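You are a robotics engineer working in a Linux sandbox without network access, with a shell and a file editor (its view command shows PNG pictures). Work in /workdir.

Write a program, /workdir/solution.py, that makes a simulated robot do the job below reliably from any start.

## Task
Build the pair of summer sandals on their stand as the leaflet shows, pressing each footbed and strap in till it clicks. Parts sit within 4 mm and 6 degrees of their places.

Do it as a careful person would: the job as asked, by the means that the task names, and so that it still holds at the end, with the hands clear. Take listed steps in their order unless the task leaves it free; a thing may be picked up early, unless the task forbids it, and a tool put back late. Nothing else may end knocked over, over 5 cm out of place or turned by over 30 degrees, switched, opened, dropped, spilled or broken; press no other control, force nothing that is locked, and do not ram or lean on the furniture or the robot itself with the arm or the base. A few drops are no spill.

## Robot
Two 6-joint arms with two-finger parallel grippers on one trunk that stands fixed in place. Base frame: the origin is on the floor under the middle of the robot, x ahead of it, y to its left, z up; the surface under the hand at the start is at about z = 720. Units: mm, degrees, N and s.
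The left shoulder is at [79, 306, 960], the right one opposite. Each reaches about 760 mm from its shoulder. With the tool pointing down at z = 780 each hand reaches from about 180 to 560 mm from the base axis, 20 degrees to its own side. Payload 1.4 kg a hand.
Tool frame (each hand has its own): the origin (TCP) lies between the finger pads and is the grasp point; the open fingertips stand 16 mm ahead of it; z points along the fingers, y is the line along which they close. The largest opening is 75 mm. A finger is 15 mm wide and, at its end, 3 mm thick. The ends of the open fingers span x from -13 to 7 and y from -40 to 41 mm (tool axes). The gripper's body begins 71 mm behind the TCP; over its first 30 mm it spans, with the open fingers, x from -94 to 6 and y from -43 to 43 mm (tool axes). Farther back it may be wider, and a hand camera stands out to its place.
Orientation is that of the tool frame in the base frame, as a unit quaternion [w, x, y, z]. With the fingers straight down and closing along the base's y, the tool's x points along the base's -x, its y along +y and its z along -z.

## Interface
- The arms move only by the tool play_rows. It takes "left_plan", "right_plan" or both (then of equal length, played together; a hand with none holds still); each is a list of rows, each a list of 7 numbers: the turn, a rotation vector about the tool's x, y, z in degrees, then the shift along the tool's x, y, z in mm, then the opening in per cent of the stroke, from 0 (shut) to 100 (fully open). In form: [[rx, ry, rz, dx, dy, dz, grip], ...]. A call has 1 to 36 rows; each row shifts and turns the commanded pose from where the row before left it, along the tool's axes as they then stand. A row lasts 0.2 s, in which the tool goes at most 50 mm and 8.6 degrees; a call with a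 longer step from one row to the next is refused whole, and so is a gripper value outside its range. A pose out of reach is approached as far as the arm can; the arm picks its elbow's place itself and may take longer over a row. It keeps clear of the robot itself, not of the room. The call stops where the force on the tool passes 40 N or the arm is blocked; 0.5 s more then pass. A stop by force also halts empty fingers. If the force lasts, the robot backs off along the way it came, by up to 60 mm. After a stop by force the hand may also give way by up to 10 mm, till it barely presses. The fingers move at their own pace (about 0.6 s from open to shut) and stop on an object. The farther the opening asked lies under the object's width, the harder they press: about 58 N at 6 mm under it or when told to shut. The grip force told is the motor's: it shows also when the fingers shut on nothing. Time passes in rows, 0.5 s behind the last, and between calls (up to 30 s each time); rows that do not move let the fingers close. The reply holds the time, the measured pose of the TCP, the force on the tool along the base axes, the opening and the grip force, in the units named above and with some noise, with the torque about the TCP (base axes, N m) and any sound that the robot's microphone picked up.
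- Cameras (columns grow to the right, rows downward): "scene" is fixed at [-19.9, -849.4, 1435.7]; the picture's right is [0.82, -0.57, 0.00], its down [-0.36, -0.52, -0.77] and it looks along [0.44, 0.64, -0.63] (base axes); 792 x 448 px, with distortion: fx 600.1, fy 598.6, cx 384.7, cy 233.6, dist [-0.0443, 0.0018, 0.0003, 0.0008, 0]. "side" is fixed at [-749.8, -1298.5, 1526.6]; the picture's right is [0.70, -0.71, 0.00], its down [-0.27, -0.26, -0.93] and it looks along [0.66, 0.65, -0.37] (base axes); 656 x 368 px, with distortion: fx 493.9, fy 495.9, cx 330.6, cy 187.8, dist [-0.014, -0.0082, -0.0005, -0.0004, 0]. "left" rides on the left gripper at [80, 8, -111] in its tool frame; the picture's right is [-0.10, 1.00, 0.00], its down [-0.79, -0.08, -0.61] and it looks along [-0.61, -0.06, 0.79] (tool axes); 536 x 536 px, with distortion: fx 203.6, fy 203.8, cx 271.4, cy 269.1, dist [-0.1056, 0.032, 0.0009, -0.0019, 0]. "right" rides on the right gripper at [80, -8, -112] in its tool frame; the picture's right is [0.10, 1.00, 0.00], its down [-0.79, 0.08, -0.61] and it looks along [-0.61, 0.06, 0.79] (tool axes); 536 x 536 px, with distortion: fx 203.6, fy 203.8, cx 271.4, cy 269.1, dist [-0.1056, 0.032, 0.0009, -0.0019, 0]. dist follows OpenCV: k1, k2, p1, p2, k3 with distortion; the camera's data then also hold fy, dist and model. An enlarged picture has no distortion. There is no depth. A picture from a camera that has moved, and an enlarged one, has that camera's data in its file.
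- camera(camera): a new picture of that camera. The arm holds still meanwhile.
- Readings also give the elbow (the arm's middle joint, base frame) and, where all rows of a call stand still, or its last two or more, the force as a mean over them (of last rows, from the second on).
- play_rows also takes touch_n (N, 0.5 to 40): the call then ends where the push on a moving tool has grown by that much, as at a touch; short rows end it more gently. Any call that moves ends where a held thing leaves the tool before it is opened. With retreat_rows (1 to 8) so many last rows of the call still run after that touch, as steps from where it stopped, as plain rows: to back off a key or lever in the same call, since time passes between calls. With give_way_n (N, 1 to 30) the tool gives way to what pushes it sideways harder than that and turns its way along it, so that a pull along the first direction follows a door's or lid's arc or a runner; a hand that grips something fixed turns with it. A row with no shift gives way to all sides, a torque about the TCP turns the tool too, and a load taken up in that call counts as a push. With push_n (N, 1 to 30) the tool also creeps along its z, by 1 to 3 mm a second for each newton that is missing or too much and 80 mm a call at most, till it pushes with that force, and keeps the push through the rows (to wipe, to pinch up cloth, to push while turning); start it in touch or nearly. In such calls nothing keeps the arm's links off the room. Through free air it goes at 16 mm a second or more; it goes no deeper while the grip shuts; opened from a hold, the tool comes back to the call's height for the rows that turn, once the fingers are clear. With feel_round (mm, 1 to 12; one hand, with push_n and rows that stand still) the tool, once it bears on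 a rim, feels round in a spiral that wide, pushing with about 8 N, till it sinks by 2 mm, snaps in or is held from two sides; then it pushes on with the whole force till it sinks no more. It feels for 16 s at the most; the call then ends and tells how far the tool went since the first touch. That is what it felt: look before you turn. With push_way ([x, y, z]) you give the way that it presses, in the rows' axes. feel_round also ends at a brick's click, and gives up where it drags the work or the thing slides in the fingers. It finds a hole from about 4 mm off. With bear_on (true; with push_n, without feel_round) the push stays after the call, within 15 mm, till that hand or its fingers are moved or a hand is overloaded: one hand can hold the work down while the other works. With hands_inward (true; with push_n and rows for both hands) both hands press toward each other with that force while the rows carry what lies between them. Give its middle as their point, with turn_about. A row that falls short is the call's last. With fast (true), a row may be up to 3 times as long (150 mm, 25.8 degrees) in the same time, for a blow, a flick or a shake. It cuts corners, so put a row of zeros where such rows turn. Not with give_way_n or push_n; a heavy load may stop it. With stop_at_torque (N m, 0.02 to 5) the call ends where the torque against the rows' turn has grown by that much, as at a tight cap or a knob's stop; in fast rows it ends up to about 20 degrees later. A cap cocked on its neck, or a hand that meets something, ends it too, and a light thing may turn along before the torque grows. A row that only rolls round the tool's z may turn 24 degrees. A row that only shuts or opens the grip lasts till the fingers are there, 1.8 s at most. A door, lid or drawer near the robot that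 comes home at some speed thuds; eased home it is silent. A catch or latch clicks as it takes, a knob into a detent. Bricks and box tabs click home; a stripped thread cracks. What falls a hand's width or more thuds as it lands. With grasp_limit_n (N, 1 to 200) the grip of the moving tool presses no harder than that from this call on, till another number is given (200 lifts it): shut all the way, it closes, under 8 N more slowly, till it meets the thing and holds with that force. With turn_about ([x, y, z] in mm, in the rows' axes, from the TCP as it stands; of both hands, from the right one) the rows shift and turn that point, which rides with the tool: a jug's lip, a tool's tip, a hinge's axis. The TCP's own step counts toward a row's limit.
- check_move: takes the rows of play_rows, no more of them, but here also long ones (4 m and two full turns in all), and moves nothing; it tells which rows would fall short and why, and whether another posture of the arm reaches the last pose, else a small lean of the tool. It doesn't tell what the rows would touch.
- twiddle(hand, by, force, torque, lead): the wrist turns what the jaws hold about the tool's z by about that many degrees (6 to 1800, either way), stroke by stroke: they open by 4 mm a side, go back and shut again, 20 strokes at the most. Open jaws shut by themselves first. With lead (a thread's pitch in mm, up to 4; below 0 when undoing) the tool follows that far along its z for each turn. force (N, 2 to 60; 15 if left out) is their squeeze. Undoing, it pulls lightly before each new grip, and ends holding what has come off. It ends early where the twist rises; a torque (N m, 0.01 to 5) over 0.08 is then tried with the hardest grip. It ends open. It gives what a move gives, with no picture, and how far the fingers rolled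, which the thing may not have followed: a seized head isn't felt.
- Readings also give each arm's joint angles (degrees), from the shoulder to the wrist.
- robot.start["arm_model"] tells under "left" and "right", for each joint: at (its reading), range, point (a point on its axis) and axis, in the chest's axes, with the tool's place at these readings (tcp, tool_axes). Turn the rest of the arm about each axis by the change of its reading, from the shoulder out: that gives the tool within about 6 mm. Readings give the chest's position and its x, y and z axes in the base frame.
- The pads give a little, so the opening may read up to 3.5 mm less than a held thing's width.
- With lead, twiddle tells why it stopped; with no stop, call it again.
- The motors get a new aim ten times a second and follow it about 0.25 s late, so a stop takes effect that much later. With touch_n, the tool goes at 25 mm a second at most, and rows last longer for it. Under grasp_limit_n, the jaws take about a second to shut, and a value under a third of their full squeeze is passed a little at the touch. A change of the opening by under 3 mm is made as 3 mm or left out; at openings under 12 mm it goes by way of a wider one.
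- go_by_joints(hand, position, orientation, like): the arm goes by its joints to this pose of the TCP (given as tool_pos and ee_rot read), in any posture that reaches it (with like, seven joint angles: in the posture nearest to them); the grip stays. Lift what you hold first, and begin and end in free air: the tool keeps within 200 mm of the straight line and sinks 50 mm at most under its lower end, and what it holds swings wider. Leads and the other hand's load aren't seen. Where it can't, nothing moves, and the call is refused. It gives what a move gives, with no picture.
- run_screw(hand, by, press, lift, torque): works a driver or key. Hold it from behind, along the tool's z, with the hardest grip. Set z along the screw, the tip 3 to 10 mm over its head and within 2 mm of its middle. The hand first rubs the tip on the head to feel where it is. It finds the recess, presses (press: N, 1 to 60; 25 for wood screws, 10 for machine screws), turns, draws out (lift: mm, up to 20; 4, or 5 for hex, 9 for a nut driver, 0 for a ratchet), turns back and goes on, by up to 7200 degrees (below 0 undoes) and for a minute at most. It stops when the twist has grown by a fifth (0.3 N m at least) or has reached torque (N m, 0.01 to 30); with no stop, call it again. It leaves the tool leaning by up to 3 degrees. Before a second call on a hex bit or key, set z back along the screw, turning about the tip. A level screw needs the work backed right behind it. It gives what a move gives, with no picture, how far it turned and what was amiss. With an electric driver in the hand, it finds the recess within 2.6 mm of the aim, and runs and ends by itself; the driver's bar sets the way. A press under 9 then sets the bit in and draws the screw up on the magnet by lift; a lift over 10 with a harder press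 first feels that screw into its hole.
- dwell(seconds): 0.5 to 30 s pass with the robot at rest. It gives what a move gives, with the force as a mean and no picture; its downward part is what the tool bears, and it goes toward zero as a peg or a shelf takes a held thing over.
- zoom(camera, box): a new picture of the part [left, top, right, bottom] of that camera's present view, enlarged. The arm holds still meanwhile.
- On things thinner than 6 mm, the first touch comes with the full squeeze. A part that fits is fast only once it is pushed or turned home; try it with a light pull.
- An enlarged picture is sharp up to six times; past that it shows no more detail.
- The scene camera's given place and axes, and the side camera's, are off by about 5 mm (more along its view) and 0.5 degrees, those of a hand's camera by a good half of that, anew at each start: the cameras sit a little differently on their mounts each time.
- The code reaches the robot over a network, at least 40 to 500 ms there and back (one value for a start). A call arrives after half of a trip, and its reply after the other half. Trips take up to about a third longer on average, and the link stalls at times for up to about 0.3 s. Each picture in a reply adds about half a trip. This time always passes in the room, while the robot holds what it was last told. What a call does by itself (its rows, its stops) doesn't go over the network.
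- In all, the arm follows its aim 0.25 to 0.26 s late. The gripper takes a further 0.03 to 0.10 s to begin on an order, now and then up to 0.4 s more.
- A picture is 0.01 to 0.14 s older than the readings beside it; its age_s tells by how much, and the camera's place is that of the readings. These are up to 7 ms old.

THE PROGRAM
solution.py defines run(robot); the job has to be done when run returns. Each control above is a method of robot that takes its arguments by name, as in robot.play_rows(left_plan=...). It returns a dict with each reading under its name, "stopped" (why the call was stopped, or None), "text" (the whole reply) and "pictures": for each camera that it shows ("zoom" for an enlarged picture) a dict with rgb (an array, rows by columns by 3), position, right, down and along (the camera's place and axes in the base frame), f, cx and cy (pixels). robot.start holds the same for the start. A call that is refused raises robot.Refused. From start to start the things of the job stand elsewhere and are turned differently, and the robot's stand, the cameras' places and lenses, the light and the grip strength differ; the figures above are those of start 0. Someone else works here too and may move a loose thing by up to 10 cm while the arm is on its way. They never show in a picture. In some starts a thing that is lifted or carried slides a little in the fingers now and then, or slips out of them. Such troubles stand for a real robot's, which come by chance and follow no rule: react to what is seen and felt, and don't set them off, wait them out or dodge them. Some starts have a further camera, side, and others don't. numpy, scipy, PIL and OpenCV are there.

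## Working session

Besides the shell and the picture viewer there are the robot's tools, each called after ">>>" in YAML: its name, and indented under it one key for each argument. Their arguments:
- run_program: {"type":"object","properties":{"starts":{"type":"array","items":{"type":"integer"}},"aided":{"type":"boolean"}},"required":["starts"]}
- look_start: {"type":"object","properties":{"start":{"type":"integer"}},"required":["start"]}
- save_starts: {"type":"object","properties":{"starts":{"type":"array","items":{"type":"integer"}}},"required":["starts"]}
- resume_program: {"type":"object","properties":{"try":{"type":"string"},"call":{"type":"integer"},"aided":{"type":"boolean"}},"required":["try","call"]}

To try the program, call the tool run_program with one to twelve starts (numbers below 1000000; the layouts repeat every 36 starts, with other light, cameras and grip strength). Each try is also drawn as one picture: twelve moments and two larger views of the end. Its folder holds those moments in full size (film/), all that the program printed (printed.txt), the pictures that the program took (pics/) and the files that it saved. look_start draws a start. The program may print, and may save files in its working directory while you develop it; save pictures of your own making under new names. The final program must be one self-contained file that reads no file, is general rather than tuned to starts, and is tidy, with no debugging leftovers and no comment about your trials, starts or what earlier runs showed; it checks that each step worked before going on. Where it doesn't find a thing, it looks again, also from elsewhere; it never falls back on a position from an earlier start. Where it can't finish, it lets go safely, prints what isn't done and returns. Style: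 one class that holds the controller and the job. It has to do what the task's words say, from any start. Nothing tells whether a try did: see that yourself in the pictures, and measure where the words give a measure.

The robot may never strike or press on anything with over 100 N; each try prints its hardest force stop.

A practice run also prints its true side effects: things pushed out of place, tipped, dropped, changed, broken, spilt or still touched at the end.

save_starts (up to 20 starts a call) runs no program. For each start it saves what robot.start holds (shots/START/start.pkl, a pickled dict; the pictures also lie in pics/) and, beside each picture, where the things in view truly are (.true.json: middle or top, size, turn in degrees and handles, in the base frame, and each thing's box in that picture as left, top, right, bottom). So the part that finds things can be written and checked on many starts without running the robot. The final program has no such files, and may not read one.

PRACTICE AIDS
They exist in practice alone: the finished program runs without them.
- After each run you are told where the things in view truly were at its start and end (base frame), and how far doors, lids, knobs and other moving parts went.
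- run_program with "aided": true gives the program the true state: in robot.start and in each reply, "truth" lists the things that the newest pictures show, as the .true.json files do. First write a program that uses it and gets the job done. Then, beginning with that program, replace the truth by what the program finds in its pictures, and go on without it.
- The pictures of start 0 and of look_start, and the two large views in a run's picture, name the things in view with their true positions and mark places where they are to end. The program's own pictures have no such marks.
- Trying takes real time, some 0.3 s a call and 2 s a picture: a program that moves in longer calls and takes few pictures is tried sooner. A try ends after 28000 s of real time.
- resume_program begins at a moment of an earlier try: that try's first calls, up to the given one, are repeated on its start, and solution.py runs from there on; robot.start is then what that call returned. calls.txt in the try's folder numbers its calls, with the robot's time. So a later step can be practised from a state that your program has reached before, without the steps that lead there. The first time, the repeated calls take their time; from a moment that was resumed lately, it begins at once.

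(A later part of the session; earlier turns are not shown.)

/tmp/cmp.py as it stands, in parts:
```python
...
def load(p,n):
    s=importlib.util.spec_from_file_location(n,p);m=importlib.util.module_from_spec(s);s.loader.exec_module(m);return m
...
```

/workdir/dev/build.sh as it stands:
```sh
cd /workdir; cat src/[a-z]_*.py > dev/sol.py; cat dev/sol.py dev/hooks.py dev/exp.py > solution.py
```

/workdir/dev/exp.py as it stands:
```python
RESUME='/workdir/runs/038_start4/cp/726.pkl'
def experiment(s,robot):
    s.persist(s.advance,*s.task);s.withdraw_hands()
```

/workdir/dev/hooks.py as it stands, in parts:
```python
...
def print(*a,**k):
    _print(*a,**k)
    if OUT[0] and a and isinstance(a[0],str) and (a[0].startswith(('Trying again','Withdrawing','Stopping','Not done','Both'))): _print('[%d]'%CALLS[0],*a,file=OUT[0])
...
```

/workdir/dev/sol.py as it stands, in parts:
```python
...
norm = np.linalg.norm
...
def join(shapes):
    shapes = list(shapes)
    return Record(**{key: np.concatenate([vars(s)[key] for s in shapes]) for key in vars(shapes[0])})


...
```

>>> run_program:
  starts: [716551,63393,687193,177963,378703,826259,722414,516740,486843,99124]

```text
start 716551: the program ran to its end; ended at 1249 s after 773 calls; force stops 0; side effects: none; picture: runs/040_start716551/film.png
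truly, at the start (base frame, mm): sandal stand middle [504.0, 2.0, 740.0], turned -91.0 degrees; left cork platform middle [540.0, 211.0, 741.0], turned -91.0 degrees; right cork platform middle [529.0, -209.0, 741.0], turned -91.0 degrees; left footbed middle [526.0, -336.0, 735.0], turned -91.0 degrees; red toe strap middle [563.0, -481.0, 735.0], turned 101.0 degrees; white middle strap middle [374.0, 387.0, 763.0], turned -91.0 degrees; blue instep strap middle [358.0, -249.0, 773.0], turned -91.0 degrees; right footbed middle [543.0, 338.0, 735.0], turned -91.0 degrees; red toe strap middle [555.0, 419.0, 755.0], turned -1.0 degrees; white middle strap middle [449.0, -474.0, 735.0], turned 134.0 degrees; blue instep strap middle [371.0, 260.0, 773.0], turned -91.0 degrees; floral shorts middle [459.0, 569.0, 754.0], its own corners (two of the hem, then the upper outer ends) [[449.0, 523.0, 721.0], [578.0, 532.0, 721.0], [578.0, 636.0, 725.0], [429.0, 662.0, 722.0]], the middle of its top edge [535.0, 589.0, 721.0], 18% lying open; teal felt board middle [499.0, 2.0, 728.0], turned -91.0 degrees
truly, at the end (base frame, mm): sandal stand middle [504.0, 2.0, 740.0], turned -91.0 degrees; left cork platform middle [507.0, 64.0, 755.0], turned -92.0 degrees; right cork platform middle [504.0, -61.0, 755.0], turned -91.0 degrees; left footbed middle [507.0, 63.0, 769.0], turned -91.0 degrees; red toe strap middle [585.0, -58.0, 775.0], turned 89.0 degrees; white middle strap middle [546.0, 64.0, 783.0], turned -91.0 degrees; blue instep strap middle [497.0, -66.0, 793.0], turned -91.0 degrees; right footbed middle [504.0, -60.0, 769.0], turned -91.0 degrees; red toe strap middle [587.0, 57.0, 775.0], turned -91.0 degrees; white middle strap middle [543.0, -63.0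, 783.0], turned 89.0 degrees; blue instep strap middle [500.0, 69.0, 793.0], turned -92.0 degrees; floral shorts middle [459.0, 569.0, 753.0], its own corners (two of the hem, then the upper outer ends) [[449.0, 523.0, 721.0], [578.0, 532.0, 721.0], [578.0, 636.0, 725.0], [429.0, 662.0, 722.0]], the middle of its top edge [535.0, 589.0, 721.0], 18% lying open
Both sandals are built.

start 63393: the program ran to its end; ended at 1663 s after 872 calls; force stops 0; side effects: none; picture: runs/040_start63393/film.png
truly, at the start (base frame, mm): sandal stand middle [526.0, -94.0, 740.0], turned -88.0 degrees; left cork platform middle [549.0, 117.0, 741.0], turned -88.0 degrees; right cork platform middle [563.0, -304.0, 741.0], turned -88.0 degrees; left footbed middle [567.0, -430.0, 735.0], turned -88.0 degrees; red toe strap middle [647.0, -553.0, 735.0], turned -23.0 degrees; white middle strap middle [344.0, 292.0, 736.0], turned 156.0 degrees; blue instep strap middle [395.0, -354.0, 773.0], turned -88.0 degrees; right footbed middle [545.0, 244.0, 735.0], turned -88.0 degrees; red toe strap middle [552.0, 325.0, 755.0], turned 2.0 degrees; white middle strap middle [415.0, -539.0, 738.0], turned -27.0 degrees; blue instep strap middle [378.0, 156.0, 773.0], turned -88.0 degrees; floral shorts middle [459.0, 469.0, 754.0], its own corners (two of the hem, then the upper outer ends) [[449.0, 423.0, 721.0], [578.0, 432.0, 721.0], [578.0, 536.0, 725.0], [429.0, 562.0, 722.0]], the middle of its top edge [535.0, 489.0, 721.0], 18% lying open
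truly, at the end (base frame, mm): sandal stand middle [526.0, -94.0, 740.0], turned -88.0 degrees; left cork platform middle [525.0, -33.0, 755.0], turned -88.0 degrees; right cork platform middle [529.0, -156.0, 755.0], turned -88.0 degrees; left footbed middle [525.0, -33.0, 769.0], turned -87.0 degrees; red toe strap middle [605.0, -34.0, 775.0], turned 92.0 degrees; white middle strap middle [344.0, 292.0, 736.0], turned 156.0 degrees; blue instep strap middle [395.0, -354.0, 773.0], turned -88.0 degrees; right footbed middle [529.0, -156.0, 769.0], turned -88.0 degrees; red toe strap middle [708.0, 176.0, 735.0], turned -118.0 degrees; white middle strap middle [415.0, -539.0, 738.0], turned -27.0 degrees; blue instep strap middle [378.0, 156.0, 773.0], turned -88.0 degrees; floral shorts middle [459.0, 469.0, 754.0], its own corners (two of the hem, then the upper outer ends) [[449.0, 423.0, 721.0], [578.0, 432.0, 721.0], [578.0, 536.0, 725.0], [429.0, 562.0, 722.0]], the middle of its top edge [535.0, 489.0, 721.0], 18% lying open
Trying again: the red strap slipped out of the fingers
Stopping: can't find the red strap
Not done: red strap (right sandal), white strap (left sandal), white strap (right sandal), blue strap (left sandal), blue strap (right sandal), the last check

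start 687193: the program ran to its end; ended at 1618 s after 847 calls; force stops 0; side effects: none; picture: runs/040_start687193/film.png
truly, at the start (base frame, mm): sandal stand middle [460.0, 0.0, 740.0], turned -90.0 degrees; left cork platform middle [490.0, 210.0, 741.0], turned -90.0 degrees; right cork platform middle [490.0, -211.0, 741.0], turned -90.0 degrees; left footbed middle [490.0, -337.0, 735.0], turned -90.0 degrees; red toe strap middle [409.0, -430.0, 736.0], turned 67.0 degrees; white middle strap middle [313.0, 387.0, 739.0], turned 163.0 degrees; blue instep strap middle [320.0, -255.0, 773.0], turned -90.0 degrees; right footbed middle [490.0, 337.0, 735.0], turned -90.0 degrees; red toe strap middle [398.0, 438.0, 739.0], turned -12.0 degrees; white middle strap middle [502.0, -512.0, 730.0], turned 100.0 degrees; blue instep strap middle [320.0, 255.0, 773.0], turned -90.0 degrees; floral shorts middle [409.0, 569.0, 754.0], its own corners (two of the hem, then the upper outer ends) [[399.0, 523.0, 721.0], [528.0, 532.0, 721.0], [528.0, 636.0, 725.0], [379.0, 662.0, 722.0]], the middle of its top edge [485.0, 589.0, 721.0], 18% lying open
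truly, at the end (base frame, mm): sandal stand middle [460.0, -1.0, 740.0], turned -90.0 degrees; left cork platform middle [459.0, 61.0, 755.0], turned -90.0 degrees; right cork platform middle [459.0, -64.0, 755.0], turned -91.0 degrees; left footbed middle [459.0, 60.0, 769.0], turned -91.0 degrees; red toe strap middle [539.0, 57.0, 775.0], turned 90.0 degrees; white middle strap middle [498.0, -66.0, 783.0], turned 89.0 degrees; blue instep strap middle [452.0, -69.0, 793.0], turned -90.0 degrees; right footbed middle [459.0, -63.0, 769.0], turned -90.0 degrees; red toe strap middle [540.0, -61.0, 775.0], turned 89.0 degrees; white middle strap middle [497.0, 63.0, 783.0], turned 89.0 degrees; blue instep strap middle [451.0, 66.0, 793.0], turned -90.0 degrees; floral shorts middle [409.0, 569.0, 753.0], its own corners (two of the hem, then the upper outer ends) [[399.0, 523.0, 721.0], [528.0, 532.0, 721.0], [528.0, 636.0, 725.0], [379.0, 662.0, 722.0]], the middle of its top edge [485.0, 589.0, 721.0], 18% lying open
Both sandals are built.

start 177963: the program ran to its end; ended at 1193 s after 780 calls; force stops 0; side effects: none; picture: runs/040_start177963/film.png
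truly, at the start (base frame, mm): sandal stand middle [466.0, -53.0, 740.0], turned -92.0 degrees; left cork platform middle [504.0, 156.0, 741.0], turned -92.0 degrees; right cork platform middle [487.0, -265.0, 741.0], turned -92.0 degrees; left footbed middle [482.0, -391.0, 735.0], turned -92.0 degrees; red toe strap middle [437.0, -508.0, 736.0], turned -64.0 degrees; white middle strap middle [342.0, 334.0, 763.0], turned -92.0 degrees; blue instep strap middle [315.0, -302.0, 773.0], turned -92.0 degrees; right footbed middle [510.0, 282.0, 735.0], turned -92.0 degrees; red toe strap middle [523.0, 363.0, 755.0], turned -2.0 degrees; white middle strap middle [314.0, -481.0, 735.0], turned -15.0 degrees; blue instep strap middle [336.0, 207.0, 773.0], turned -92.0 degrees; floral shorts middle [409.0, 519.0, 754.0], its own corners (two of the hem, then the upper outer ends) [[399.0, 473.0, 721.0], [528.0, 482.0, 721.0], [528.0, 586.0, 725.0], [379.0, 612.0, 722.0]], the middle of its top edge [485.0, 539.0, 721.0], 18% lying open; teal felt board middle [461.0, -53.0, 728.0], turned -92.0 degrees
truly, at the end (base frame, mm): sandal stand middle [466.0, -53.0, 740.0], turned -92.0 degrees; left cork platform middle [469.0, 10.0, 755.0], turned -92.0 degrees; right cork platform middle [464.0, -117.0, 755.0], turned -92.0 degrees; left footbed middle [469.0, 9.0, 769.0], turned -92.0 degrees; red toe strap middle [545.0, -116.0, 775.0], turned 88.0 degrees; white middle strap middle [507.0, 10.0, 783.0], turned 88.0 degrees; blue instep strap middle [456.0, -122.0, 793.0], turned -92.0 degrees; right footbed middle [464.0, -116.0, 769.0], turned -92.0 degrees; red toe strap middle [549.0, 3.0, 775.0], turned -92.0 degrees; white middle strap middle [502.0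, -120.0, 783.0], turned 89.0 degrees; blue instep strap middle [462.0, 16.0, 793.0], turned -92.0 degrees; floral shorts middle [409.0, 519.0, 754.0], its own corners (two of the hem, then the upper outer ends) [[399.0, 473.0, 721.0], [528.0, 482.0, 721.0], [528.0, 586.0, 725.0], [379.0, 612.0, 722.0]], the middle of its top edge [485.0, 539.0, 721.0], 18% lying open
Both sandals are built.

start 378703: the program ran to its end; ended at 1549 s after 937 calls; force stops 0; side effects: none; picture: runs/040_start378703/film.png
truly, at the start (base frame, mm): sandal stand middle [397.0, -68.0, 740.0], turned -89.0 degrees; left cork platform middle [425.0, 143.0, 741.0], turned -89.0 degrees; right cork platform middle [429.0, -278.0, 741.0], turned -89.0 degrees; left footbed middle [431.0, -404.0, 735.0], turned -89.0 degrees; red toe strap middle [465.0, -547.0, 730.0], turned -151.0 degrees; white middle strap middle [307.0, 346.0, 739.0], turned 32.0 degrees; blue instep strap middle [260.0, -324.0, 773.0], turned -89.0 degrees; right footbed middle [424.0, 269.0, 735.0], turned -89.0 degrees; red toe strap middle [433.0, 351.0, 755.0], turned 1.0 degrees; white middle strap middle [347.0, -536.0, 733.0], turned 13.0 degrees; blue instep strap middle [255.0, 186.0, 773.0], turned -89.0 degrees; floral shorts middle [359.0, 519.0, 754.0], its own corners (two of the hem, then the upper outer ends) [[349.0, 473.0, 721.0], [478.0, 482.0, 721.0], [477.0, 586.0, 725.0], [329.0, 612.0, 722.0]], the middle of its top edge [435.0, 539.0, 721.0], 18% lying open; teal felt board middle [392.0, -68.0, 728.0], turned -89.0 degrees
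truly, at the end (base frame, mm): sandal stand middle [397.0, -68.0, 740.0], turned -89.0 degrees; left cork platform middle [396.0, -6.0, 755.0], turned -90.0 degrees; right cork platform middle [397.0, -129.0, 755.0], turned -89.0 degrees; left footbed middle [396.0, -6.0, 769.0], turned -91.0 degrees; red toe strap middle [477.0, -124.0, 775.0], turned 91.0 degrees; white middle strap middle [435.0, -130.0, 783.0], turned 90.0 degrees; blue instep strap middle [389.0, -134.0, 793.0], turned 91.0 degrees; right footbed middle [397.0, -128.0, 769.0], turned -89.0 degrees; red toe strap middle [477.0, -10.0, 775.0], turned -90.0 degrees; white middle strap middle [435.0, -4.0, 783.0], turned 89.0 degrees; blue instep strap middle [389.0, 0.0, 793.0], turned -90.0 degrees; floral shorts middle [359.0, 519.0, 754.0], its own corners (two of the hem, then the upper outer ends) [[349.0, 473.0, 721.0], [478.0, 482.0, 721.0], [477.0, 586.0, 725.0], [329.0, 612.0, 722.0]], the middle of its top edge [435.0, 539.0, 721.0], 18% lying open
Trying again: the white strap can't be put down as it is held
Trying again: the white strap slipped out of the fingers
Both sandals are built.

start 826259: the program ran to its end; ended at 1377 s after 806 calls; force stops 0; side effects: none; picture: runs/040_start826259/film.png
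truly, at the start (base frame, mm): sandal stand middle [457.0, -78.0, 740.0], turned -89.0 degrees; left cork platform middle [483.0, 133.0, 741.0], turned -89.0 degrees; right cork platform middle [492.0, -288.0, 741.0], turned -89.0 degrees; left footbed middle [495.0, -415.0, 735.0], turned -89.0 degrees; red toe strap middle [463.0, -496.0, 739.0], turned 151.0 degrees; white middle strap middle [309.0, 271.0, 739.0], turned 163.0 degrees; blue instep strap middle [323.0, -336.0, 773.0], turned -89.0 degrees; right footbed middle [480.0, 259.0, 735.0], turned -89.0 degrees; red toe strap middle [488.0, 340.0, 755.0], turned 1.0 degrees; white middle strap middle [300.0, -481.0, 736.0], turned -108.0 degrees; blue instep strap middle [312.0, 174.0, 773.0], turned -89.0 degrees; teal felt board middle [452.0, -78.0, 728.0], turned -89.0 degrees
truly, at the end (base frame, mm): sandal stand middle [457.0, -78.0, 740.0], turned -89.0 degrees; left cork platform middle [455.0, -17.0, 755.0], turned -89.0 degrees; right cork platform middle [457.0, -140.0, 755.0], turned -88.0 degrees; left footbed middle [455.0, -17.0, 769.0], turned -90.0 degrees; red toe strap middle [537.0, -134.0, 775.0], turned 92.0 degrees; white middle strap middle [495.0, -141.0, 783.0], turned 91.0 degrees; blue instep strap middle [450.0, -146.0, 793.0], turned 91.0 degrees; right footbed middle [457.0, -139.0, 769.0], turned -89.0 degrees; red toe strap middle [536.0, -20.0, 775.0], turned -89.0 degrees; white middle strap middle [494.0, -15.0, 783.0], turned 90.0 degrees; blue instep strap middle [448.0, -11.0, 793.0], turned -90.0 degrees; floral shorts middle [409.0, 469.0, 754.0], its own corners (two of the hem, then the upper outer ends) [[399.0, 423.0, 721.0], [528.0, 432.0, 721.0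], [528.0, 536.0, 725.0], [379.0, 562.0, 722.0]], the middle of its top edge [485.0, 489.0, 721.0], 18% lying open
Trying again: the right footbed isn't where it was
Both sandals are built.

start 722414: the program ran to its end; ended at 1673 s after 839 calls; force stops 0; side effects: none; picture: runs/040_start722414/film.png
truly, at the start (base frame, mm): sandal stand middle [400.0, -84.0, 740.0], turned -90.0 degrees; left cork platform middle [429.0, 127.0, 741.0], turned -90.0 degrees; right cork platform middle [430.0, -294.0, 741.0], turned -90.0 degrees; left footbed middle [431.0, -421.0, 735.0], turned -90.0 degrees; red toe strap middle [366.0, -504.0, 739.0], turned -155.0 degrees; white middle strap middle [258.0, 298.0, 763.0], turned -90.0 degrees; blue instep strap middle [260.0, -339.0, 773.0], turned -90.0 degrees; right footbed middle [428.0, 253.0, 735.0], turned -90.0 degrees; red toe strap middle [438.0, 334.0, 755.0], turned 0.0 degrees; white middle strap middle [513.0, -606.0, 730.0], turned 23.0 degrees; blue instep strap middle [259.0, 171.0, 773.0], turned -90.0 degrees; teal felt board middle [395.0, -84.0, 728.0], turned -90.0 degrees; leaflet middle [694.0, -150.0, 853.0], turned -92.0 degrees
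truly, at the end (base frame, mm): sandal stand middle [400.0, -84.0, 740.0], turned -90.0 degrees; left cork platform middle [400.0, -23.0, 755.0], turned -90.0 degrees; right cork platform middle [401.0, -146.0, 755.0], turned -90.0 degrees; left footbed middle [400.0, -23.0, 769.0], turned -91.0 degrees; red toe strap middle [480.0, -27.0, 775.0], turned 89.0 degrees; white middle strap middle [438.0, -21.0, 783.0], turned -90.0 degrees; blue instep strap middle [394.0, -152.0, 793.0], turned 91.0 degrees; right footbed middle [401.0, -145.0, 769.0], turned -90.0 degrees; red toe strap middle [482.0, -141.0, 775.0], turned -89.0 degrees; white middle strap middle [440.0, -148.0, 783.0], turned 91.0 degrees; blue instep strap middle [392.0, -17.0, 793.0], turned -90.0 degrees; floral shorts middle [359.0, 469.0, 754.0], its own corners (two of the hem, then the upper outer ends) [[349.0, 423.0, 721.0], [478.0, 432.0, 721.0], [478.0, 536.0, 725.0], [329.0, 562.0, 722.0]], the middle of its top edge [435.0, 489.0, 721.0], 18% lying open
Both sandals are built.

start 516740: the program ran to its end; ended at 1521 s after 980 calls; force stops 0; side effects: none; picture: runs/040_start516740/film.png
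truly, at the start (base frame, mm): sandal stand middle [461.0, -111.0, 740.0], turned -90.0 degrees; left cork platform middle [492.0, 99.0, 741.0], turned -90.0 degrees; right cork platform middle [490.0, -322.0, 741.0], turned -90.0 degrees; left footbed middle [490.0, -448.0, 735.0], turned -90.0 degrees; red toe strap middle [543.0, -536.0, 739.0], turned -170.0 degrees; white middle strap middle [306.0, 270.0, 737.0], turned 174.0 degrees; blue instep strap middle [320.0, -366.0, 773.0], turned -90.0 degrees; right footbed middle [493.0, 226.0, 735.0], turned -90.0 degrees; red toe strap middle [588.0, 334.0, 736.0], turned 93.0 degrees; white middle strap middle [318.0, -478.0, 739.0], turned 83.0 degrees; blue instep strap middle [322.0, 144.0, 773.0], turned -90.0 degrees; teal felt board middle [456.0, -111.0, 728.0], turned -90.0 degrees; leaflet middle [753.0, -171.0, 853.0], turned -92.0 degrees
truly, at the end (base frame, mm): sandal stand middle [461.0, -111.0, 740.0], turned -90.0 degrees; left cork platform middle [460.0, -49.0, 755.0], turned -90.0 degrees; right cork platform middle [459.0, -174.0, 755.0], turned -90.0 degrees; left footbed middle [460.0, -50.0, 769.0], turned -90.0 degrees; red toe strap middle [541.0, -53.0, 775.0], turned 90.0 degrees; white middle strap middle [498.0, -176.0, 783.0], turned 89.0 degrees; blue instep strap middle [452.0, -179.0, 793.0], turned 90.0 degrees; right footbed middle [459.0, -174.0, 769.0], turned -90.0 degrees; red toe strap middle [540.0, -171.0, 775.0], turned 90.0 degrees; white middle strap middle [499.0, -48.0, 783.0], turned 90.0 degrees; blue instep strap middle [453.0, -44.0, 793.0], turned -90.0 degrees; floral shorts middle [409.0, 469.0, 754.0], its own corners (two of the hem, then the upper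 outer ends) [[399.0, 423.0, 721.0], [528.0, 432.0, 721.0], [528.0, 536.0, 725.0], [379.0, 562.0, 722.0]], the middle of its top edge [485.0, 489.0, 721.0], 18% lying open
Both sandals are built.

start 486843: the program ran to its end; ended at 1467 s after 833 calls; force stops 1, the hardest at 40 N; side effects: none; picture: runs/040_start486843/film.png
truly, at the start (base frame, mm): sandal stand middle [466.0, -53.0, 740.0], turned -92.0 degrees; left cork platform middle [504.0, 156.0, 741.0], turned -92.0 degrees; right cork platform middle [487.0, -265.0, 741.0], turned -92.0 degrees; left footbed middle [482.0, -391.0, 735.0], turned -92.0 degrees; red toe strap middle [437.0, -508.0, 736.0], turned -64.0 degrees; white middle strap middle [342.0, 334.0, 763.0], turned -92.0 degrees; blue instep strap middle [315.0, -302.0, 773.0], turned -92.0 degrees; right footbed middle [510.0, 282.0, 735.0], turned -92.0 degrees; red toe strap middle [523.0, 363.0, 755.0], turned -2.0 degrees; white middle strap middle [314.0, -481.0, 735.0], turned -15.0 degrees; blue instep strap middle [336.0, 207.0, 773.0], turned -92.0 degrees; floral shorts middle [409.0, 519.0, 754.0], its own corners (two of the hem, then the upper outer ends) [[399.0, 473.0, 721.0], [528.0, 482.0, 721.0], [527.0, 586.0, 725.0], [379.0, 612.0, 722.0]], the middle of its top edge [485.0, 539.0, 721.0], 18% lying open; teal felt board middle [461.0, -53.0, 728.0], turned -92.0 degrees
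truly, at the end (base frame, mm): sandal stand middle [466.0, -53.0, 740.0], turned -92.0 degrees; left cork platform middle [469.0, 9.0, 755.0], turned -92.0 degrees; right cork platform middle [464.0, -114.0, 755.0], turned -92.0 degrees; left footbed middle [469.0, 8.0, 769.0], turned -92.0 degrees; red toe strap middle [545.0, -114.0, 775.0], turned 88.0 degrees; white middle strap middle [508.0, 9.0, 783.0], turned 88.0 degrees; blue instep strap middle [457.0, -120.0, 793.0], turned -92.0 degrees; right footbed middle [464.0, -114.0, 769.0], turned -92.0 degrees; red toe strap middle [549.0, 1.0, 775.0], turned -92.0 degrees; white middle strap middle [503.0, -118.0, 783.0], turned 87.0 degrees; blue instep strap middle [462.0, 14.0, 793.0], turned -93.0 degrees; floral shorts middle [409.0, 519.0, 754.0], its own corners (two of the hem, then the upper outer ends) [[399.0, 473.0, 721.0], [528.0, 482.0, 721.0], [527.0, 586.0, 725.0], [379.0, 612.0, 722.0]], the middle of its top edge [485.0, 539.0, 721.0], 18% lying open
Both sandals are built.

start 99124: the program ran to its end; ended at 1297 s after 867 calls; force stops 0; side effects: none; picture: runs/040_start99124/film.png
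truly, at the start (base frame, mm): sandal stand middle [460.0, -52.0, 740.0], turned -90.0 degrees; left cork platform middle [491.0, 159.0, 741.0], turned -90.0 degrees; right cork platform middle [489.0, -262.0, 741.0], turned -90.0 degrees; left footbed middle [489.0, -389.0, 735.0], turned -90.0 degrees; red toe strap middle [485.0, -466.0, 739.0], turned 20.0 degrees; white middle strap middle [324.0, 394.0, 736.0], turned 9.0 degrees; blue instep strap middle [319.0, -306.0, 773.0], turned -90.0 degrees; right footbed middle [491.0, 285.0, 735.0], turned -90.0 degrees; red toe strap middle [501.0, 366.0, 755.0], turned 0.0 degrees; white middle strap middle [415.0, -559.0, 730.0], turned 34.0 degrees; blue instep strap middle [321.0, 204.0, 773.0], turned -90.0 degrees; floral shorts middle [409.0, 519.0, 753.0], its own corners (two of the hem, then the upper outer ends) [[399.0, 473.0, 721.0], [528.0, 482.0, 721.0], [528.0, 586.0, 725.0], [379.0, 612.0, 722.0]], the middle of its top edge [485.0, 539.0, 721.0], 18% lying open; teal felt board middle [455.0, -52.0, 728.0], turned -90.0 degrees
truly, at the end (base frame, mm): sandal stand middle [460.0, -52.0, 740.0], turned -90.0 degrees; left cork platform middle [460.0, 10.0, 755.0], turned -91.0 degrees; right cork platform middle [460.0, -114.0, 755.0], turned -90.0 degrees; left footbed middle [460.0, 10.0, 769.0], turned -90.0 degrees; red toe strap middle [541.0, -111.0, 775.0], turned 90.0 degrees; white middle strap middle [498.0, -116.0, 783.0], turned 89.0 degrees; blue instep strap middle [452.0, -120.0, 793.0], turned 90.0 degrees; right footbed middle [460.0, -114.0, 769.0], turned -90.0 degrees; red toe strap middle [541.0, 5.0, 775.0], turned -91.0 degrees; white middle strap middle [499.0,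 12.0, 783.0], turned 90.0 degrees; blue instep strap middle [453.0, 16.0, 793.0], turned -91.0 degrees; floral shorts middle [409.0, 519.0, 753.0], its own corners (two of the hem, then the upper outer ends) [[399.0, 473.0, 721.0], [528.0, 482.0, 721.0], [528.0, 586.0, 725.0], [379.0, 612.0, 722.0]], the middle of its top edge [485.0, 539.0, 721.0], 18% lying open
Trying again: the right arm was held up on its way
Both sandals are built.
```

```bash
cd /workdir; ls runs/040_start63393 runs/040_start63393/film; ls runs/040_start63393/pics | tail -3; grep -n -i "left the tool\|stopped" runs/040_start63393/calls.txt | grep -v -i "touch" | head; sed -n 1,3p runs/040_start63393/calls.txt | cut -c1-300; grep -n -i "force" runs/040_start486843/calls.txt | head -5 | cut -c1-300
```

```text
runs/040_start63393:
calls.txt
film
film.png
pics
printed.txt
solution.py

runs/040_start63393/film:
00_0s.png
01_54s.png
02_102s.png
03_160s.png
04_245s.png
05_352s.png
06_550s.png
07_777s.png
08_1021s.png
09_1212s.png
10_1423s.png
11_1663s.png
925_zoom.png
927_zoom.json
927_zoom.png
1 3.1 s zoom
2 3.7 s zoom
3 6.9 s play_rows
```

View /workdir/runs/040_start63393/film.png

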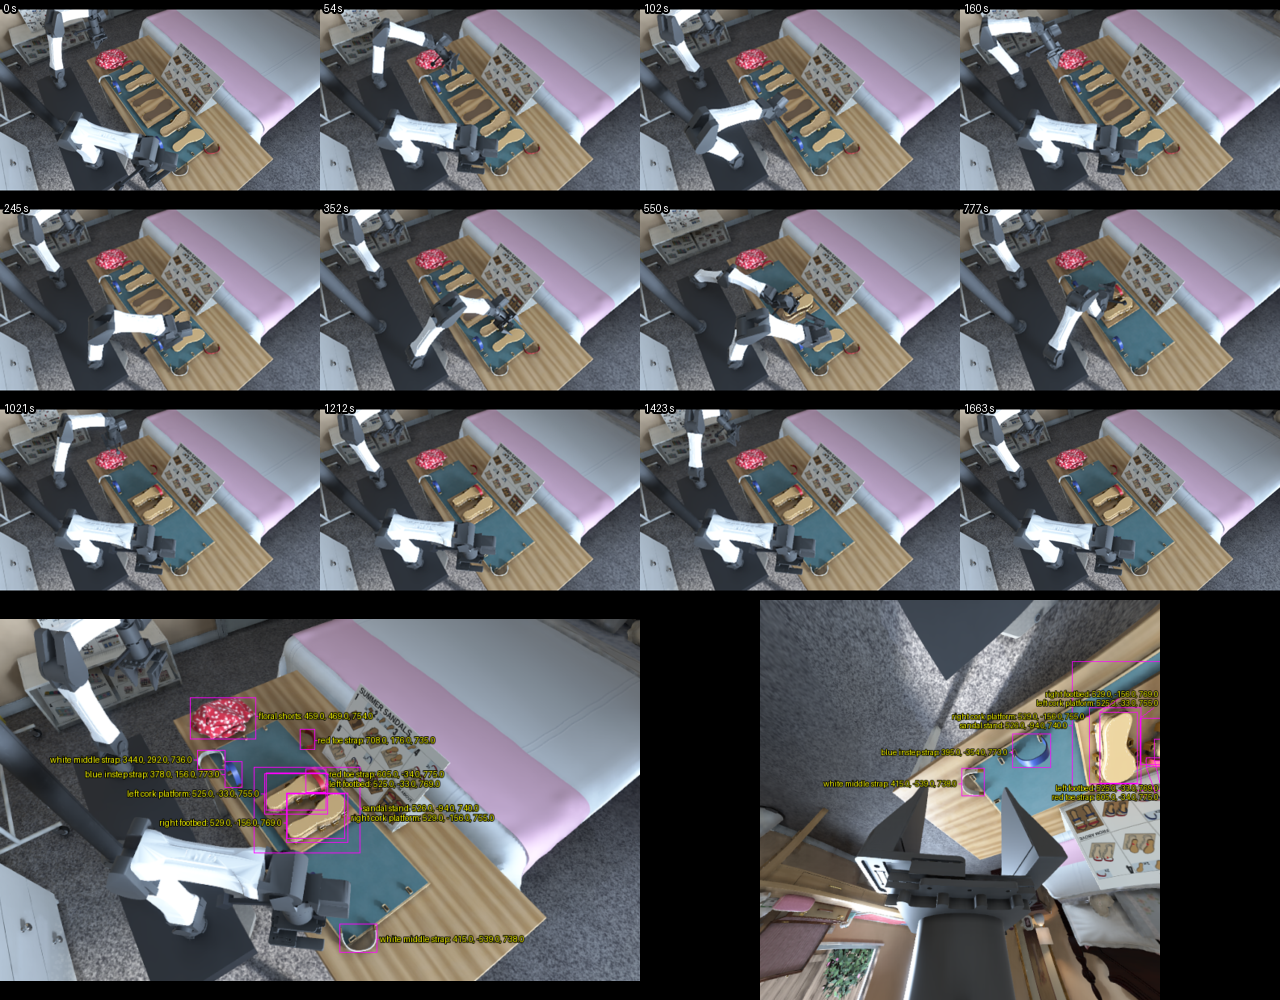

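```bash
cd /workdir; python3 - <<'EOF'
import json,glob,numpy as np
rows=[]
for n in range(36):
    T={}
    for f in glob.glob(f'shots/{n}/pics/*.true.json'):
        d=json.load(open(f)); d=d if isinstance(d,list) else d.get('things',d)
        for t in d: T[t['name']]=t
    L=T.get('leaflet');B=T.get('teal felt board')
    if n==0: print(L,B,list(T))
    if L and B:
        k=[k for k in L if 'turn' in k or 'yaw' in k][0]
        a=np.radians(B[k]);R=np.array([[np.cos(a),-np.sin(a)],[np.sin(a),np.cos(a)]])
        c=[k for k in L if k in('centre','middle')][0]
        rows.append((n,*np.round((np.array(L[c][:2])-B[c][:2])@R),round(L[k]-B[k],1)))
print(' | '.join('%d: %d %d %.0f'%r for r in rows))
EOF
```

```text
None {'name': 'teal felt board', 'centre': [438.0, -98.0, 728.0], 'size': [880.0, 330.0, 17.0], 'yaw': -91.0, 'tilt': 0, 'foot_top_z': [720.0, 737.0], 'box': [-6, 173, 267, 338]} ['sandal stand', 'left cork platform', 'right cork platform', 'left footbed', 'red toe strap', 'white middle strap', 'blue instep strap', 'right footbed', 'floral shorts', 'teal felt board']
4: -62 301 -3 | 9: 56 314 -2 | 14: 54 303 -2 | 17: -3 283 1 | 18: -37 312 -3 | 30: 86 298 -1
```

```bash
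cd /workdir; ls runs/038_start8/ov*.jpg runs/038_start17/ov*.jpg | head -20 | tr '\n' ' '; python3 - <<'EOF'
import cv2,glob,numpy as np
fs=sorted(glob.glob('/workdir/runs/038_start8/ov*.jpg'))[:2]+sorted(glob.glob('/workdir/runs/038_start17/ov*.jpg'))[:2]
ims=[cv2.resize(cv2.imread(f),None,fx=.45,fy=.45,interpolation=cv2.INTER_AREA) for f in fs]
cv2.imwrite('/tmp/a.png',np.vstack([np.hstack(ims[:2]),np.hstack(ims[2:])]))
EOF
```

```text
runs/038_start17/ov10.jpg runs/038_start17/ov230.jpg runs/038_start17/ov237.jpg runs/038_start17/ov244.jpg runs/038_start17/ov251.jpg runs/038_start17/ov287.jpg runs/038_start17/ov294.jpg runs/038_start17/ov301.jpg runs/038_start17/ov44.jpg runs/038_start17/ov53.jpg runs/038_start17/ov61.jpg runs/038_start17/ov69.jpg runs/038_start17/ov691.jpg runs/038_start17/ov76.jpg runs/038_start8/ov10.jpg runs/038_start8/ov142.jpg runs/038_start8/ov149.jpg runs/038_start8/ov157.jpg runs/038_start8/ov165.jpg runs/038_start8/ov47.jpg 
```

View /tmp/a.png

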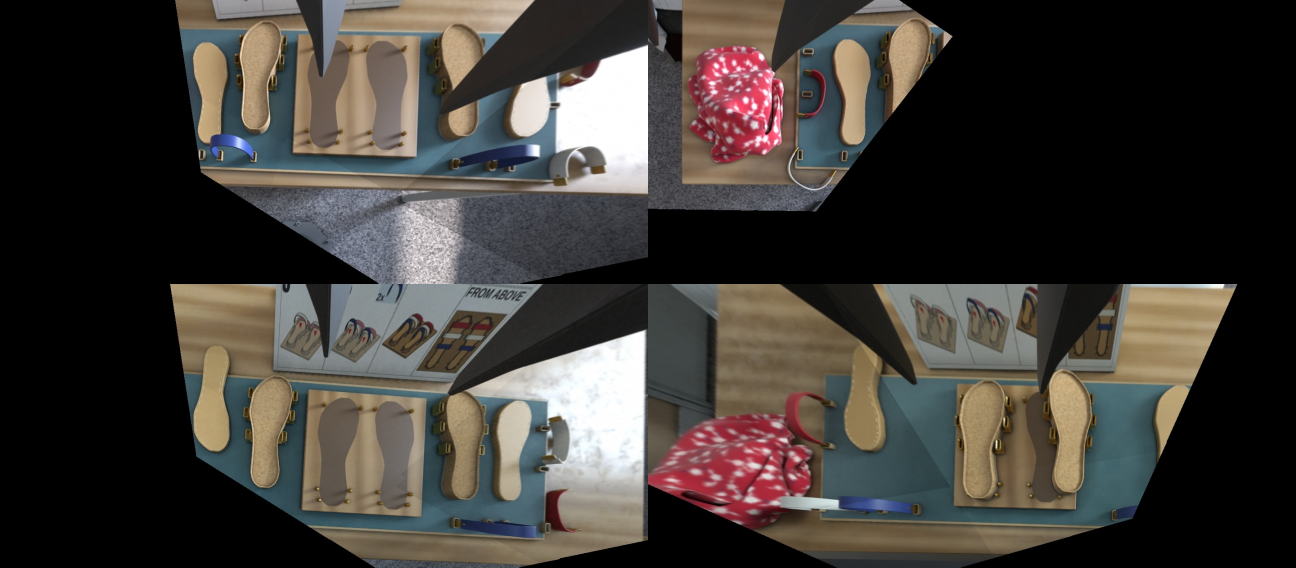

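```bash
cd /workdir; printf 'RESUME=None\nDROP_RATE[0]=0\ndef experiment(s,robot): s.build()\n' > dev/exp.py; sh dev/build.sh; cp -r src src_bak8; python3 - <<'EOF'
import json,glob
for n in (4,9,17):
    for f in glob.glob(f'/workdir/shots/{n}/pics/*.true.json'):
        for t in json.load(open(f)):
            if t['name']=='leaflet': print(n,f[-22:],t)
EOF
```

```text
Traceback (most recent call last):
  File "<stdin>", line 5, in <module>
TypeError: string indices must be integers, not 'str'
```

>>> run_program:
  starts: [63393,486843,99124]
  aided: true

```text
start 63393: the program ran to its end; ended at 1314 s after 748 calls; force stops 0; side effects: none; picture: runs/041_start63393/film.png
truly, at the start (base frame, mm): sandal stand middle [526.0, -94.0, 740.0], turned -88.0 degrees; left cork platform middle [549.0, 117.0, 741.0], turned -88.0 degrees; right cork platform middle [563.0, -304.0, 741.0], turned -88.0 degrees; left footbed middle [567.0, -430.0, 735.0], turned -88.0 degrees; red toe strap middle [647.0, -553.0, 735.0], turned -23.0 degrees; white middle strap middle [344.0, 292.0, 736.0], turned 156.0 degrees; blue instep strap middle [395.0, -354.0, 773.0], turned -88.0 degrees; right footbed middle [545.0, 244.0, 735.0], turned -88.0 degrees; red toe strap middle [552.0, 325.0, 755.0], turned 2.0 degrees; white middle strap middle [415.0, -539.0, 738.0], turned -27.0 degrees; blue instep strap middle [378.0, 156.0, 773.0], turned -88.0 degrees; floral shorts middle [459.0, 469.0, 754.0], its own corners (two of the hem, then the upper outer ends) [[449.0, 423.0, 721.0], [578.0, 432.0, 721.0], [578.0, 536.0, 725.0], [429.0, 562.0, 722.0]], the middle of its top edge [535.0, 489.0, 721.0], 18% lying open
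truly, at the end (base frame, mm): sandal stand middle [526.0, -94.0, 740.0], turned -88.0 degrees; left cork platform middle [525.0, -31.0, 755.0], turned -89.0 degrees; right cork platform middle [530.0, -157.0, 755.0], turned -87.0 degrees; left footbed middle [525.0, -31.0, 769.0], turned -88.0 degrees; red toe strap middle [606.0, -33.0, 775.0], turned 92.0 degrees; white middle strap middle [568.0, -157.0, 783.0], turned 92.0 degrees; blue instep strap middle [522.0, -163.0, 793.0], turned -87.0 degrees; right footbed middle [530.0, -156.0, 769.0], turned -87.0 degrees; red toe strap middle [610.0, -149.0, 775.0], turned -88.0 degrees; white middle strap middle [564.0, -28.0, 783.0], turned 91.0 degrees; blue instep strap middle [518.0, -25.0, 793.0], turned -89.0 degrees; floral shorts middle [459.0, 469.0, 754.0], its own corners (two of the hem, then the upper outer ends) [[449.0, 423.0, 721.0], [578.0, 432.0, 721.0], [578.0, 536.0, 725.0], [429.0, 562.0, 722.0]], the middle of its top edge [535.0, 489.0, 721.0], 18% lying open
[748] Both sandals are built.

start 486843: the program ran to its end; ended at 1511 s after 824 calls; force stops 0; side effects: none; picture: runs/041_start486843/film.png
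truly, at the start (base frame, mm): sandal stand middle [466.0, -53.0, 740.0], turned -92.0 degrees; left cork platform middle [504.0, 156.0, 741.0], turned -92.0 degrees; right cork platform middle [487.0, -265.0, 741.0], turned -92.0 degrees; left footbed middle [482.0, -391.0, 735.0], turned -92.0 degrees; red toe strap middle [437.0, -508.0, 736.0], turned -64.0 degrees; white middle strap middle [342.0, 334.0, 763.0], turned -92.0 degrees; blue instep strap middle [315.0, -302.0, 773.0], turned -92.0 degrees; right footbed middle [510.0, 282.0, 735.0], turned -92.0 degrees; red toe strap middle [523.0, 363.0, 755.0], turned -2.0 degrees; white middle strap middle [314.0, -481.0, 735.0], turned -15.0 degrees; blue instep strap middle [336.0, 207.0, 773.0], turned -92.0 degrees; floral shorts middle [409.0, 519.0, 754.0], its own corners (two of the hem, then the upper outer ends) [[399.0, 473.0, 721.0], [528.0, 482.0, 721.0], [527.0, 586.0, 725.0], [379.0, 612.0, 722.0]], the middle of its top edge [485.0, 539.0, 721.0], 18% lying open; teal felt board middle [461.0, -53.0, 728.0], turned -92.0 degrees
truly, at the end (base frame, mm): sandal stand middle [466.0, -53.0, 740.0], turned -92.0 degrees; left cork platform middle [469.0, 9.0, 755.0], turned -93.0 degrees; right cork platform middle [464.0, -115.0, 755.0], turned -92.0 degrees; left footbed middle [469.0, 9.0, 769.0], turned -93.0 degrees; red toe strap middle [545.0, -114.0, 775.0], turned 88.0 degrees; white middle strap middle [508.0, 9.0, 783.0], turned 86.0 degrees; blue instep strap middle [457.0, -120.0, 793.0], turned -92.0 degrees; right footbed middle [464.0, -114.0, 769.0], turned -92.0 degrees; red toe strap middle [549.0, 1.0, 775.0], turned -93.0 degrees; white middle strap middle [503.0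, -118.0, 783.0], turned 88.0 degrees; blue instep strap middle [462.0, 15.0, 793.0], turned -93.0 degrees; floral shorts middle [409.0, 519.0, 754.0], its own corners (two of the hem, then the upper outer ends) [[399.0, 473.0, 721.0], [528.0, 482.0, 721.0], [527.0, 586.0, 725.0], [379.0, 612.0, 722.0]], the middle of its top edge [485.0, 539.0, 721.0], 18% lying open
[324] Trying again: the left footbed isn't where it was
[613] Trying again: the white strap can't be put down as it is held
[824] Both sandals are built.

start 99124: the program ran to its end; ended at 1358 s after 916 calls; force stops 0; side effects: none; picture: runs/041_start99124/film.png
truly, at the start (base frame, mm): sandal stand middle [460.0, -52.0, 740.0], turned -90.0 degrees; left cork platform middle [491.0, 159.0, 741.0], turned -90.0 degrees; right cork platform middle [489.0, -262.0, 741.0], turned -90.0 degrees; left footbed middle [489.0, -389.0, 735.0], turned -90.0 degrees; red toe strap middle [485.0, -466.0, 739.0], turned 20.0 degrees; white middle strap middle [324.0, 394.0, 736.0], turned 9.0 degrees; blue instep strap middle [319.0, -306.0, 773.0], turned -90.0 degrees; right footbed middle [491.0, 285.0, 735.0], turned -90.0 degrees; red toe strap middle [501.0, 366.0, 755.0], turned 0.0 degrees; white middle strap middle [415.0, -559.0, 730.0], turned 34.0 degrees; blue instep strap middle [321.0, 204.0, 773.0], turned -90.0 degrees; floral shorts middle [409.0, 519.0, 753.0], its own corners (two of the hem, then the upper outer ends) [[399.0, 473.0, 721.0], [528.0, 482.0, 721.0], [528.0, 586.0, 725.0], [379.0, 612.0, 722.0]], the middle of its top edge [485.0, 539.0, 721.0], 18% lying open; teal felt board middle [455.0, -52.0, 728.0], turned -90.0 degrees
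truly, at the end (base frame, mm): sandal stand middle [460.0, -52.0, 740.0], turned -90.0 degrees; left cork platform middle [460.0, 10.0, 755.0], turned -90.0 degrees; right cork platform middle [461.0, -115.0, 755.0], turned -90.0 degrees; left footbed middle [460.0, 9.0, 769.0], turned -90.0 degrees; red toe strap middle [542.0, -110.0, 775.0], turned 91.0 degrees; white middle strap middle [500.0, -117.0, 783.0], turned 91.0 degrees; blue instep strap middle [454.0, -121.0, 793.0], turned -89.0 degrees; right footbed middle [461.0, -115.0, 769.0], turned -89.0 degrees; red toe strap middle [540.0, 6.0, 775.0], turned -90.0 degrees; white middle strap middle [498.0, 11.0, 783.0], turned 90.0 degrees; blue instep strap middle [452.0, 15.0, 793.0], turned -90.0 degrees; floral shorts middle [409.0, 519.0, 753.0], its own corners (two of the hem, then the upper outer ends) [[399.0, 473.0, 721.0], [528.0, 482.0, 721.0], [528.0, 586.0, 725.0], [379.0, 612.0, 722.0]], the middle of its top edge [485.0, 539.0, 721.0], 18% lying open
[214] Trying again: the right platform slipped out of the fingers
[916] Both sandals are built.
```

```bash
cd /workdir; grep "HEARD" runs/041_start486843/log.txt | cut -c1-80 | tr -s ' ' | tr '\n' ';'; echo; python3 - <<'EOF'
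import json,glob,pickle,numpy as np
for n in (4,17):
    for f in glob.glob(f'/workdir/shots/{n}/pics/*.true.json'):
        d=json.load(open(f)); d=d if isinstance(d,list) else d.get('things',d)
        for t in d:
            if t['name']=='leaflet': print(n,f[-22:],t)
for run in sorted(glob.glob('/workdir/runs/041*')+glob.glob('/workdir/runs/038*')):
    R=pickle.load(open(run+'/rows.pkl','rb'));F=np.array([np.linalg.norm(r['ft_force']) for r in R]);k=np.argsort(-F)[:3]
    print(run[-14:],[(R[i]['call'],round(F[i])) for i in k])
# runs of short moves (presses) in the pure try
L=[l.split() for l in open('/workdir/runs/040_start486843/calls.txt')]
t=np.array([float(l[1]) for l in L]);run=[]
for i,l in enumerate(L):
    if l[3]=='play_rows': run.append(i)
    else:
        if len(run)>=9: print(run[0]+1,len(run),np.round(np.diff(t[run[0]-1:run[-1]+1]),1).tolist())
        run=[]
EOF
```

```text
 [317] HEARD snap [[-0.3, 0.7, 17.6]]; [400] HEARD snap [[0.4, 0.1, 16.8]]; [460] HEARD snap [[1.3, 0.6, 13.0]]; [524] HEARD snap [[0.3, 0.1, 13.4]]; [584] HEARD snap [[0.5, 1.0, 11.0]]; [668] HEARD snap [[-0.1, 0.7, 13.3]]; [741] HEARD snap [[1.2, -1.3, 14.3]]; [800] HEARD snap [[0.2, 0.2, 12.3]];
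4 ics/000_side.true.json {'name': 'leaflet', 'centre': [702.0, 50.0, 853.0], 'size': [420.0, 193.0, 265.0], 'yaw': -93.0, 'tilt': 0, 'foot_top_z': [720.0, 985.0], 'box': [88, 77, 271, 257]}
4 cs/000_scene.true.json {'name': 'leaflet', 'centre': [702.0, 50.0, 853.0], 'size': [420.0, 193.0, 265.0], 'yaw': -93.0, 'tilt': 0, 'foot_top_z': [720.0, 985.0], 'box': [382, 295, 624, 442]}
4 cs/000_right.true.json {'name': 'leaflet', 'centre': [702.0, 50.0, 853.0], 'size': [420.0, 193.0, 265.0], 'yaw': -93.0, 'tilt': 0, 'foot_top_z': [720.0, 985.0], 'box': [262, 301, 435, 455]}
4 ics/000_left.true.json {'name': 'leaflet', 'centre': [702.0, 50.0, 853.0], 'size': [420.0, 193.0, 265.0], 'yaw': -93.0, 'tilt': 0, 'foot_top_z': [720.0, 985.0], 'box': [162, 290, 359, 423]}
17 ics/000_side.true.json {'name': 'leaflet', 'centre': [665.0, -100.0, 853.0], 'size': [420.0, 193.0, 265.0], 'yaw': -90.0, 'tilt': 0, 'foot_top_z': [720.0, 985.0], 'box': [364, 70, 515, 219]}
17 cs/000_scene.true.json {'name': 'leaflet', 'centre': [665.0, -100.0, 853.0], 'size': [420.0, 193.0, 265.0], 'yaw': -90.0, 'tilt': 0, 'foot_top_z': [720.0, 985.0], 'box': [206, 71, 379, 228]}
17 cs/000_right.true.json {'name': 'leaflet', 'centre': [665.0, -100.0, 853.0], 'size': [420.0, 193.0, 265.0], 'yaw': -90.0, 'tilt': 0, 'foot_top_z': [720.0, 985.0], 'box': [277, 276, 480, 435]}
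17 ics/000_left.true.json {'name': 'leaflet', 'centre': [665.0, -100.0, 853.0], 'size': [420.0, 193.0, 265.0], 'yaw': -90.0, 'tilt': 0, 'foot_top_z': [720.0, 985.0], 'box': [-18, 270, 163, 447]}
uns/038_start1 [(646, 19), (424, 17), (361, 17)]
ns/038_start10 [(726, 18), (661, 18), (429, 18)]
ns/038_start17 [(447, 19), (663, 18), (505, 18)]
ns/038_start20 [(376, 19), (375, 14), (756, 13)]
ns/038_start28 [(731, 25), (730, 22), (598, 18)]
038_start30238 [(287, 18), (822, 17), (759, 17)]
uns/038_start4 [(501, 15), (675, 14), (431, 14)]
38_start472079 [(933, 18), (370, 17), (600, 16)]
uns/038_start6 [(557, 22), (880, 19), (556, 18)]
uns/038_start8 [(928, 18), (708, 17), (446, 17)]
41_start486843 [(317, 18), (400, 17), (741, 14)]
041_start63393 [(347, 18), (727, 18), (666, 17)]
041_start99124 [(357, 19), (488, 19), (415, 19)]
252 9 [1.7, 1.0, 1.0, 1.8, 1.0, 1.2, 2.0, 1.6, 1.0]
312 9 [2.2, 1.0, 1.4, 1.4, 1.4, 1.6, 1.2, 1.5, 1.4]
373 10 [2.3, 0.9, 1.0, 1.2, 1.4, 1.4, 1.4, 1.4, 1.6, 1.3]
629 9 [2.3, 1.0, 1.2, 1.4, 1.4, 1.1, 1.4, 1.6, 1.4]
688 9 [1.7, 1.0, 1.0, 1.6, 1.0, 0.9, 1.0, 1.2, 2.2]
805 9 [2.3, 1.0, 1.4, 1.4, 1.4, 1.4, 1.2, 1.5, 1.6]
```

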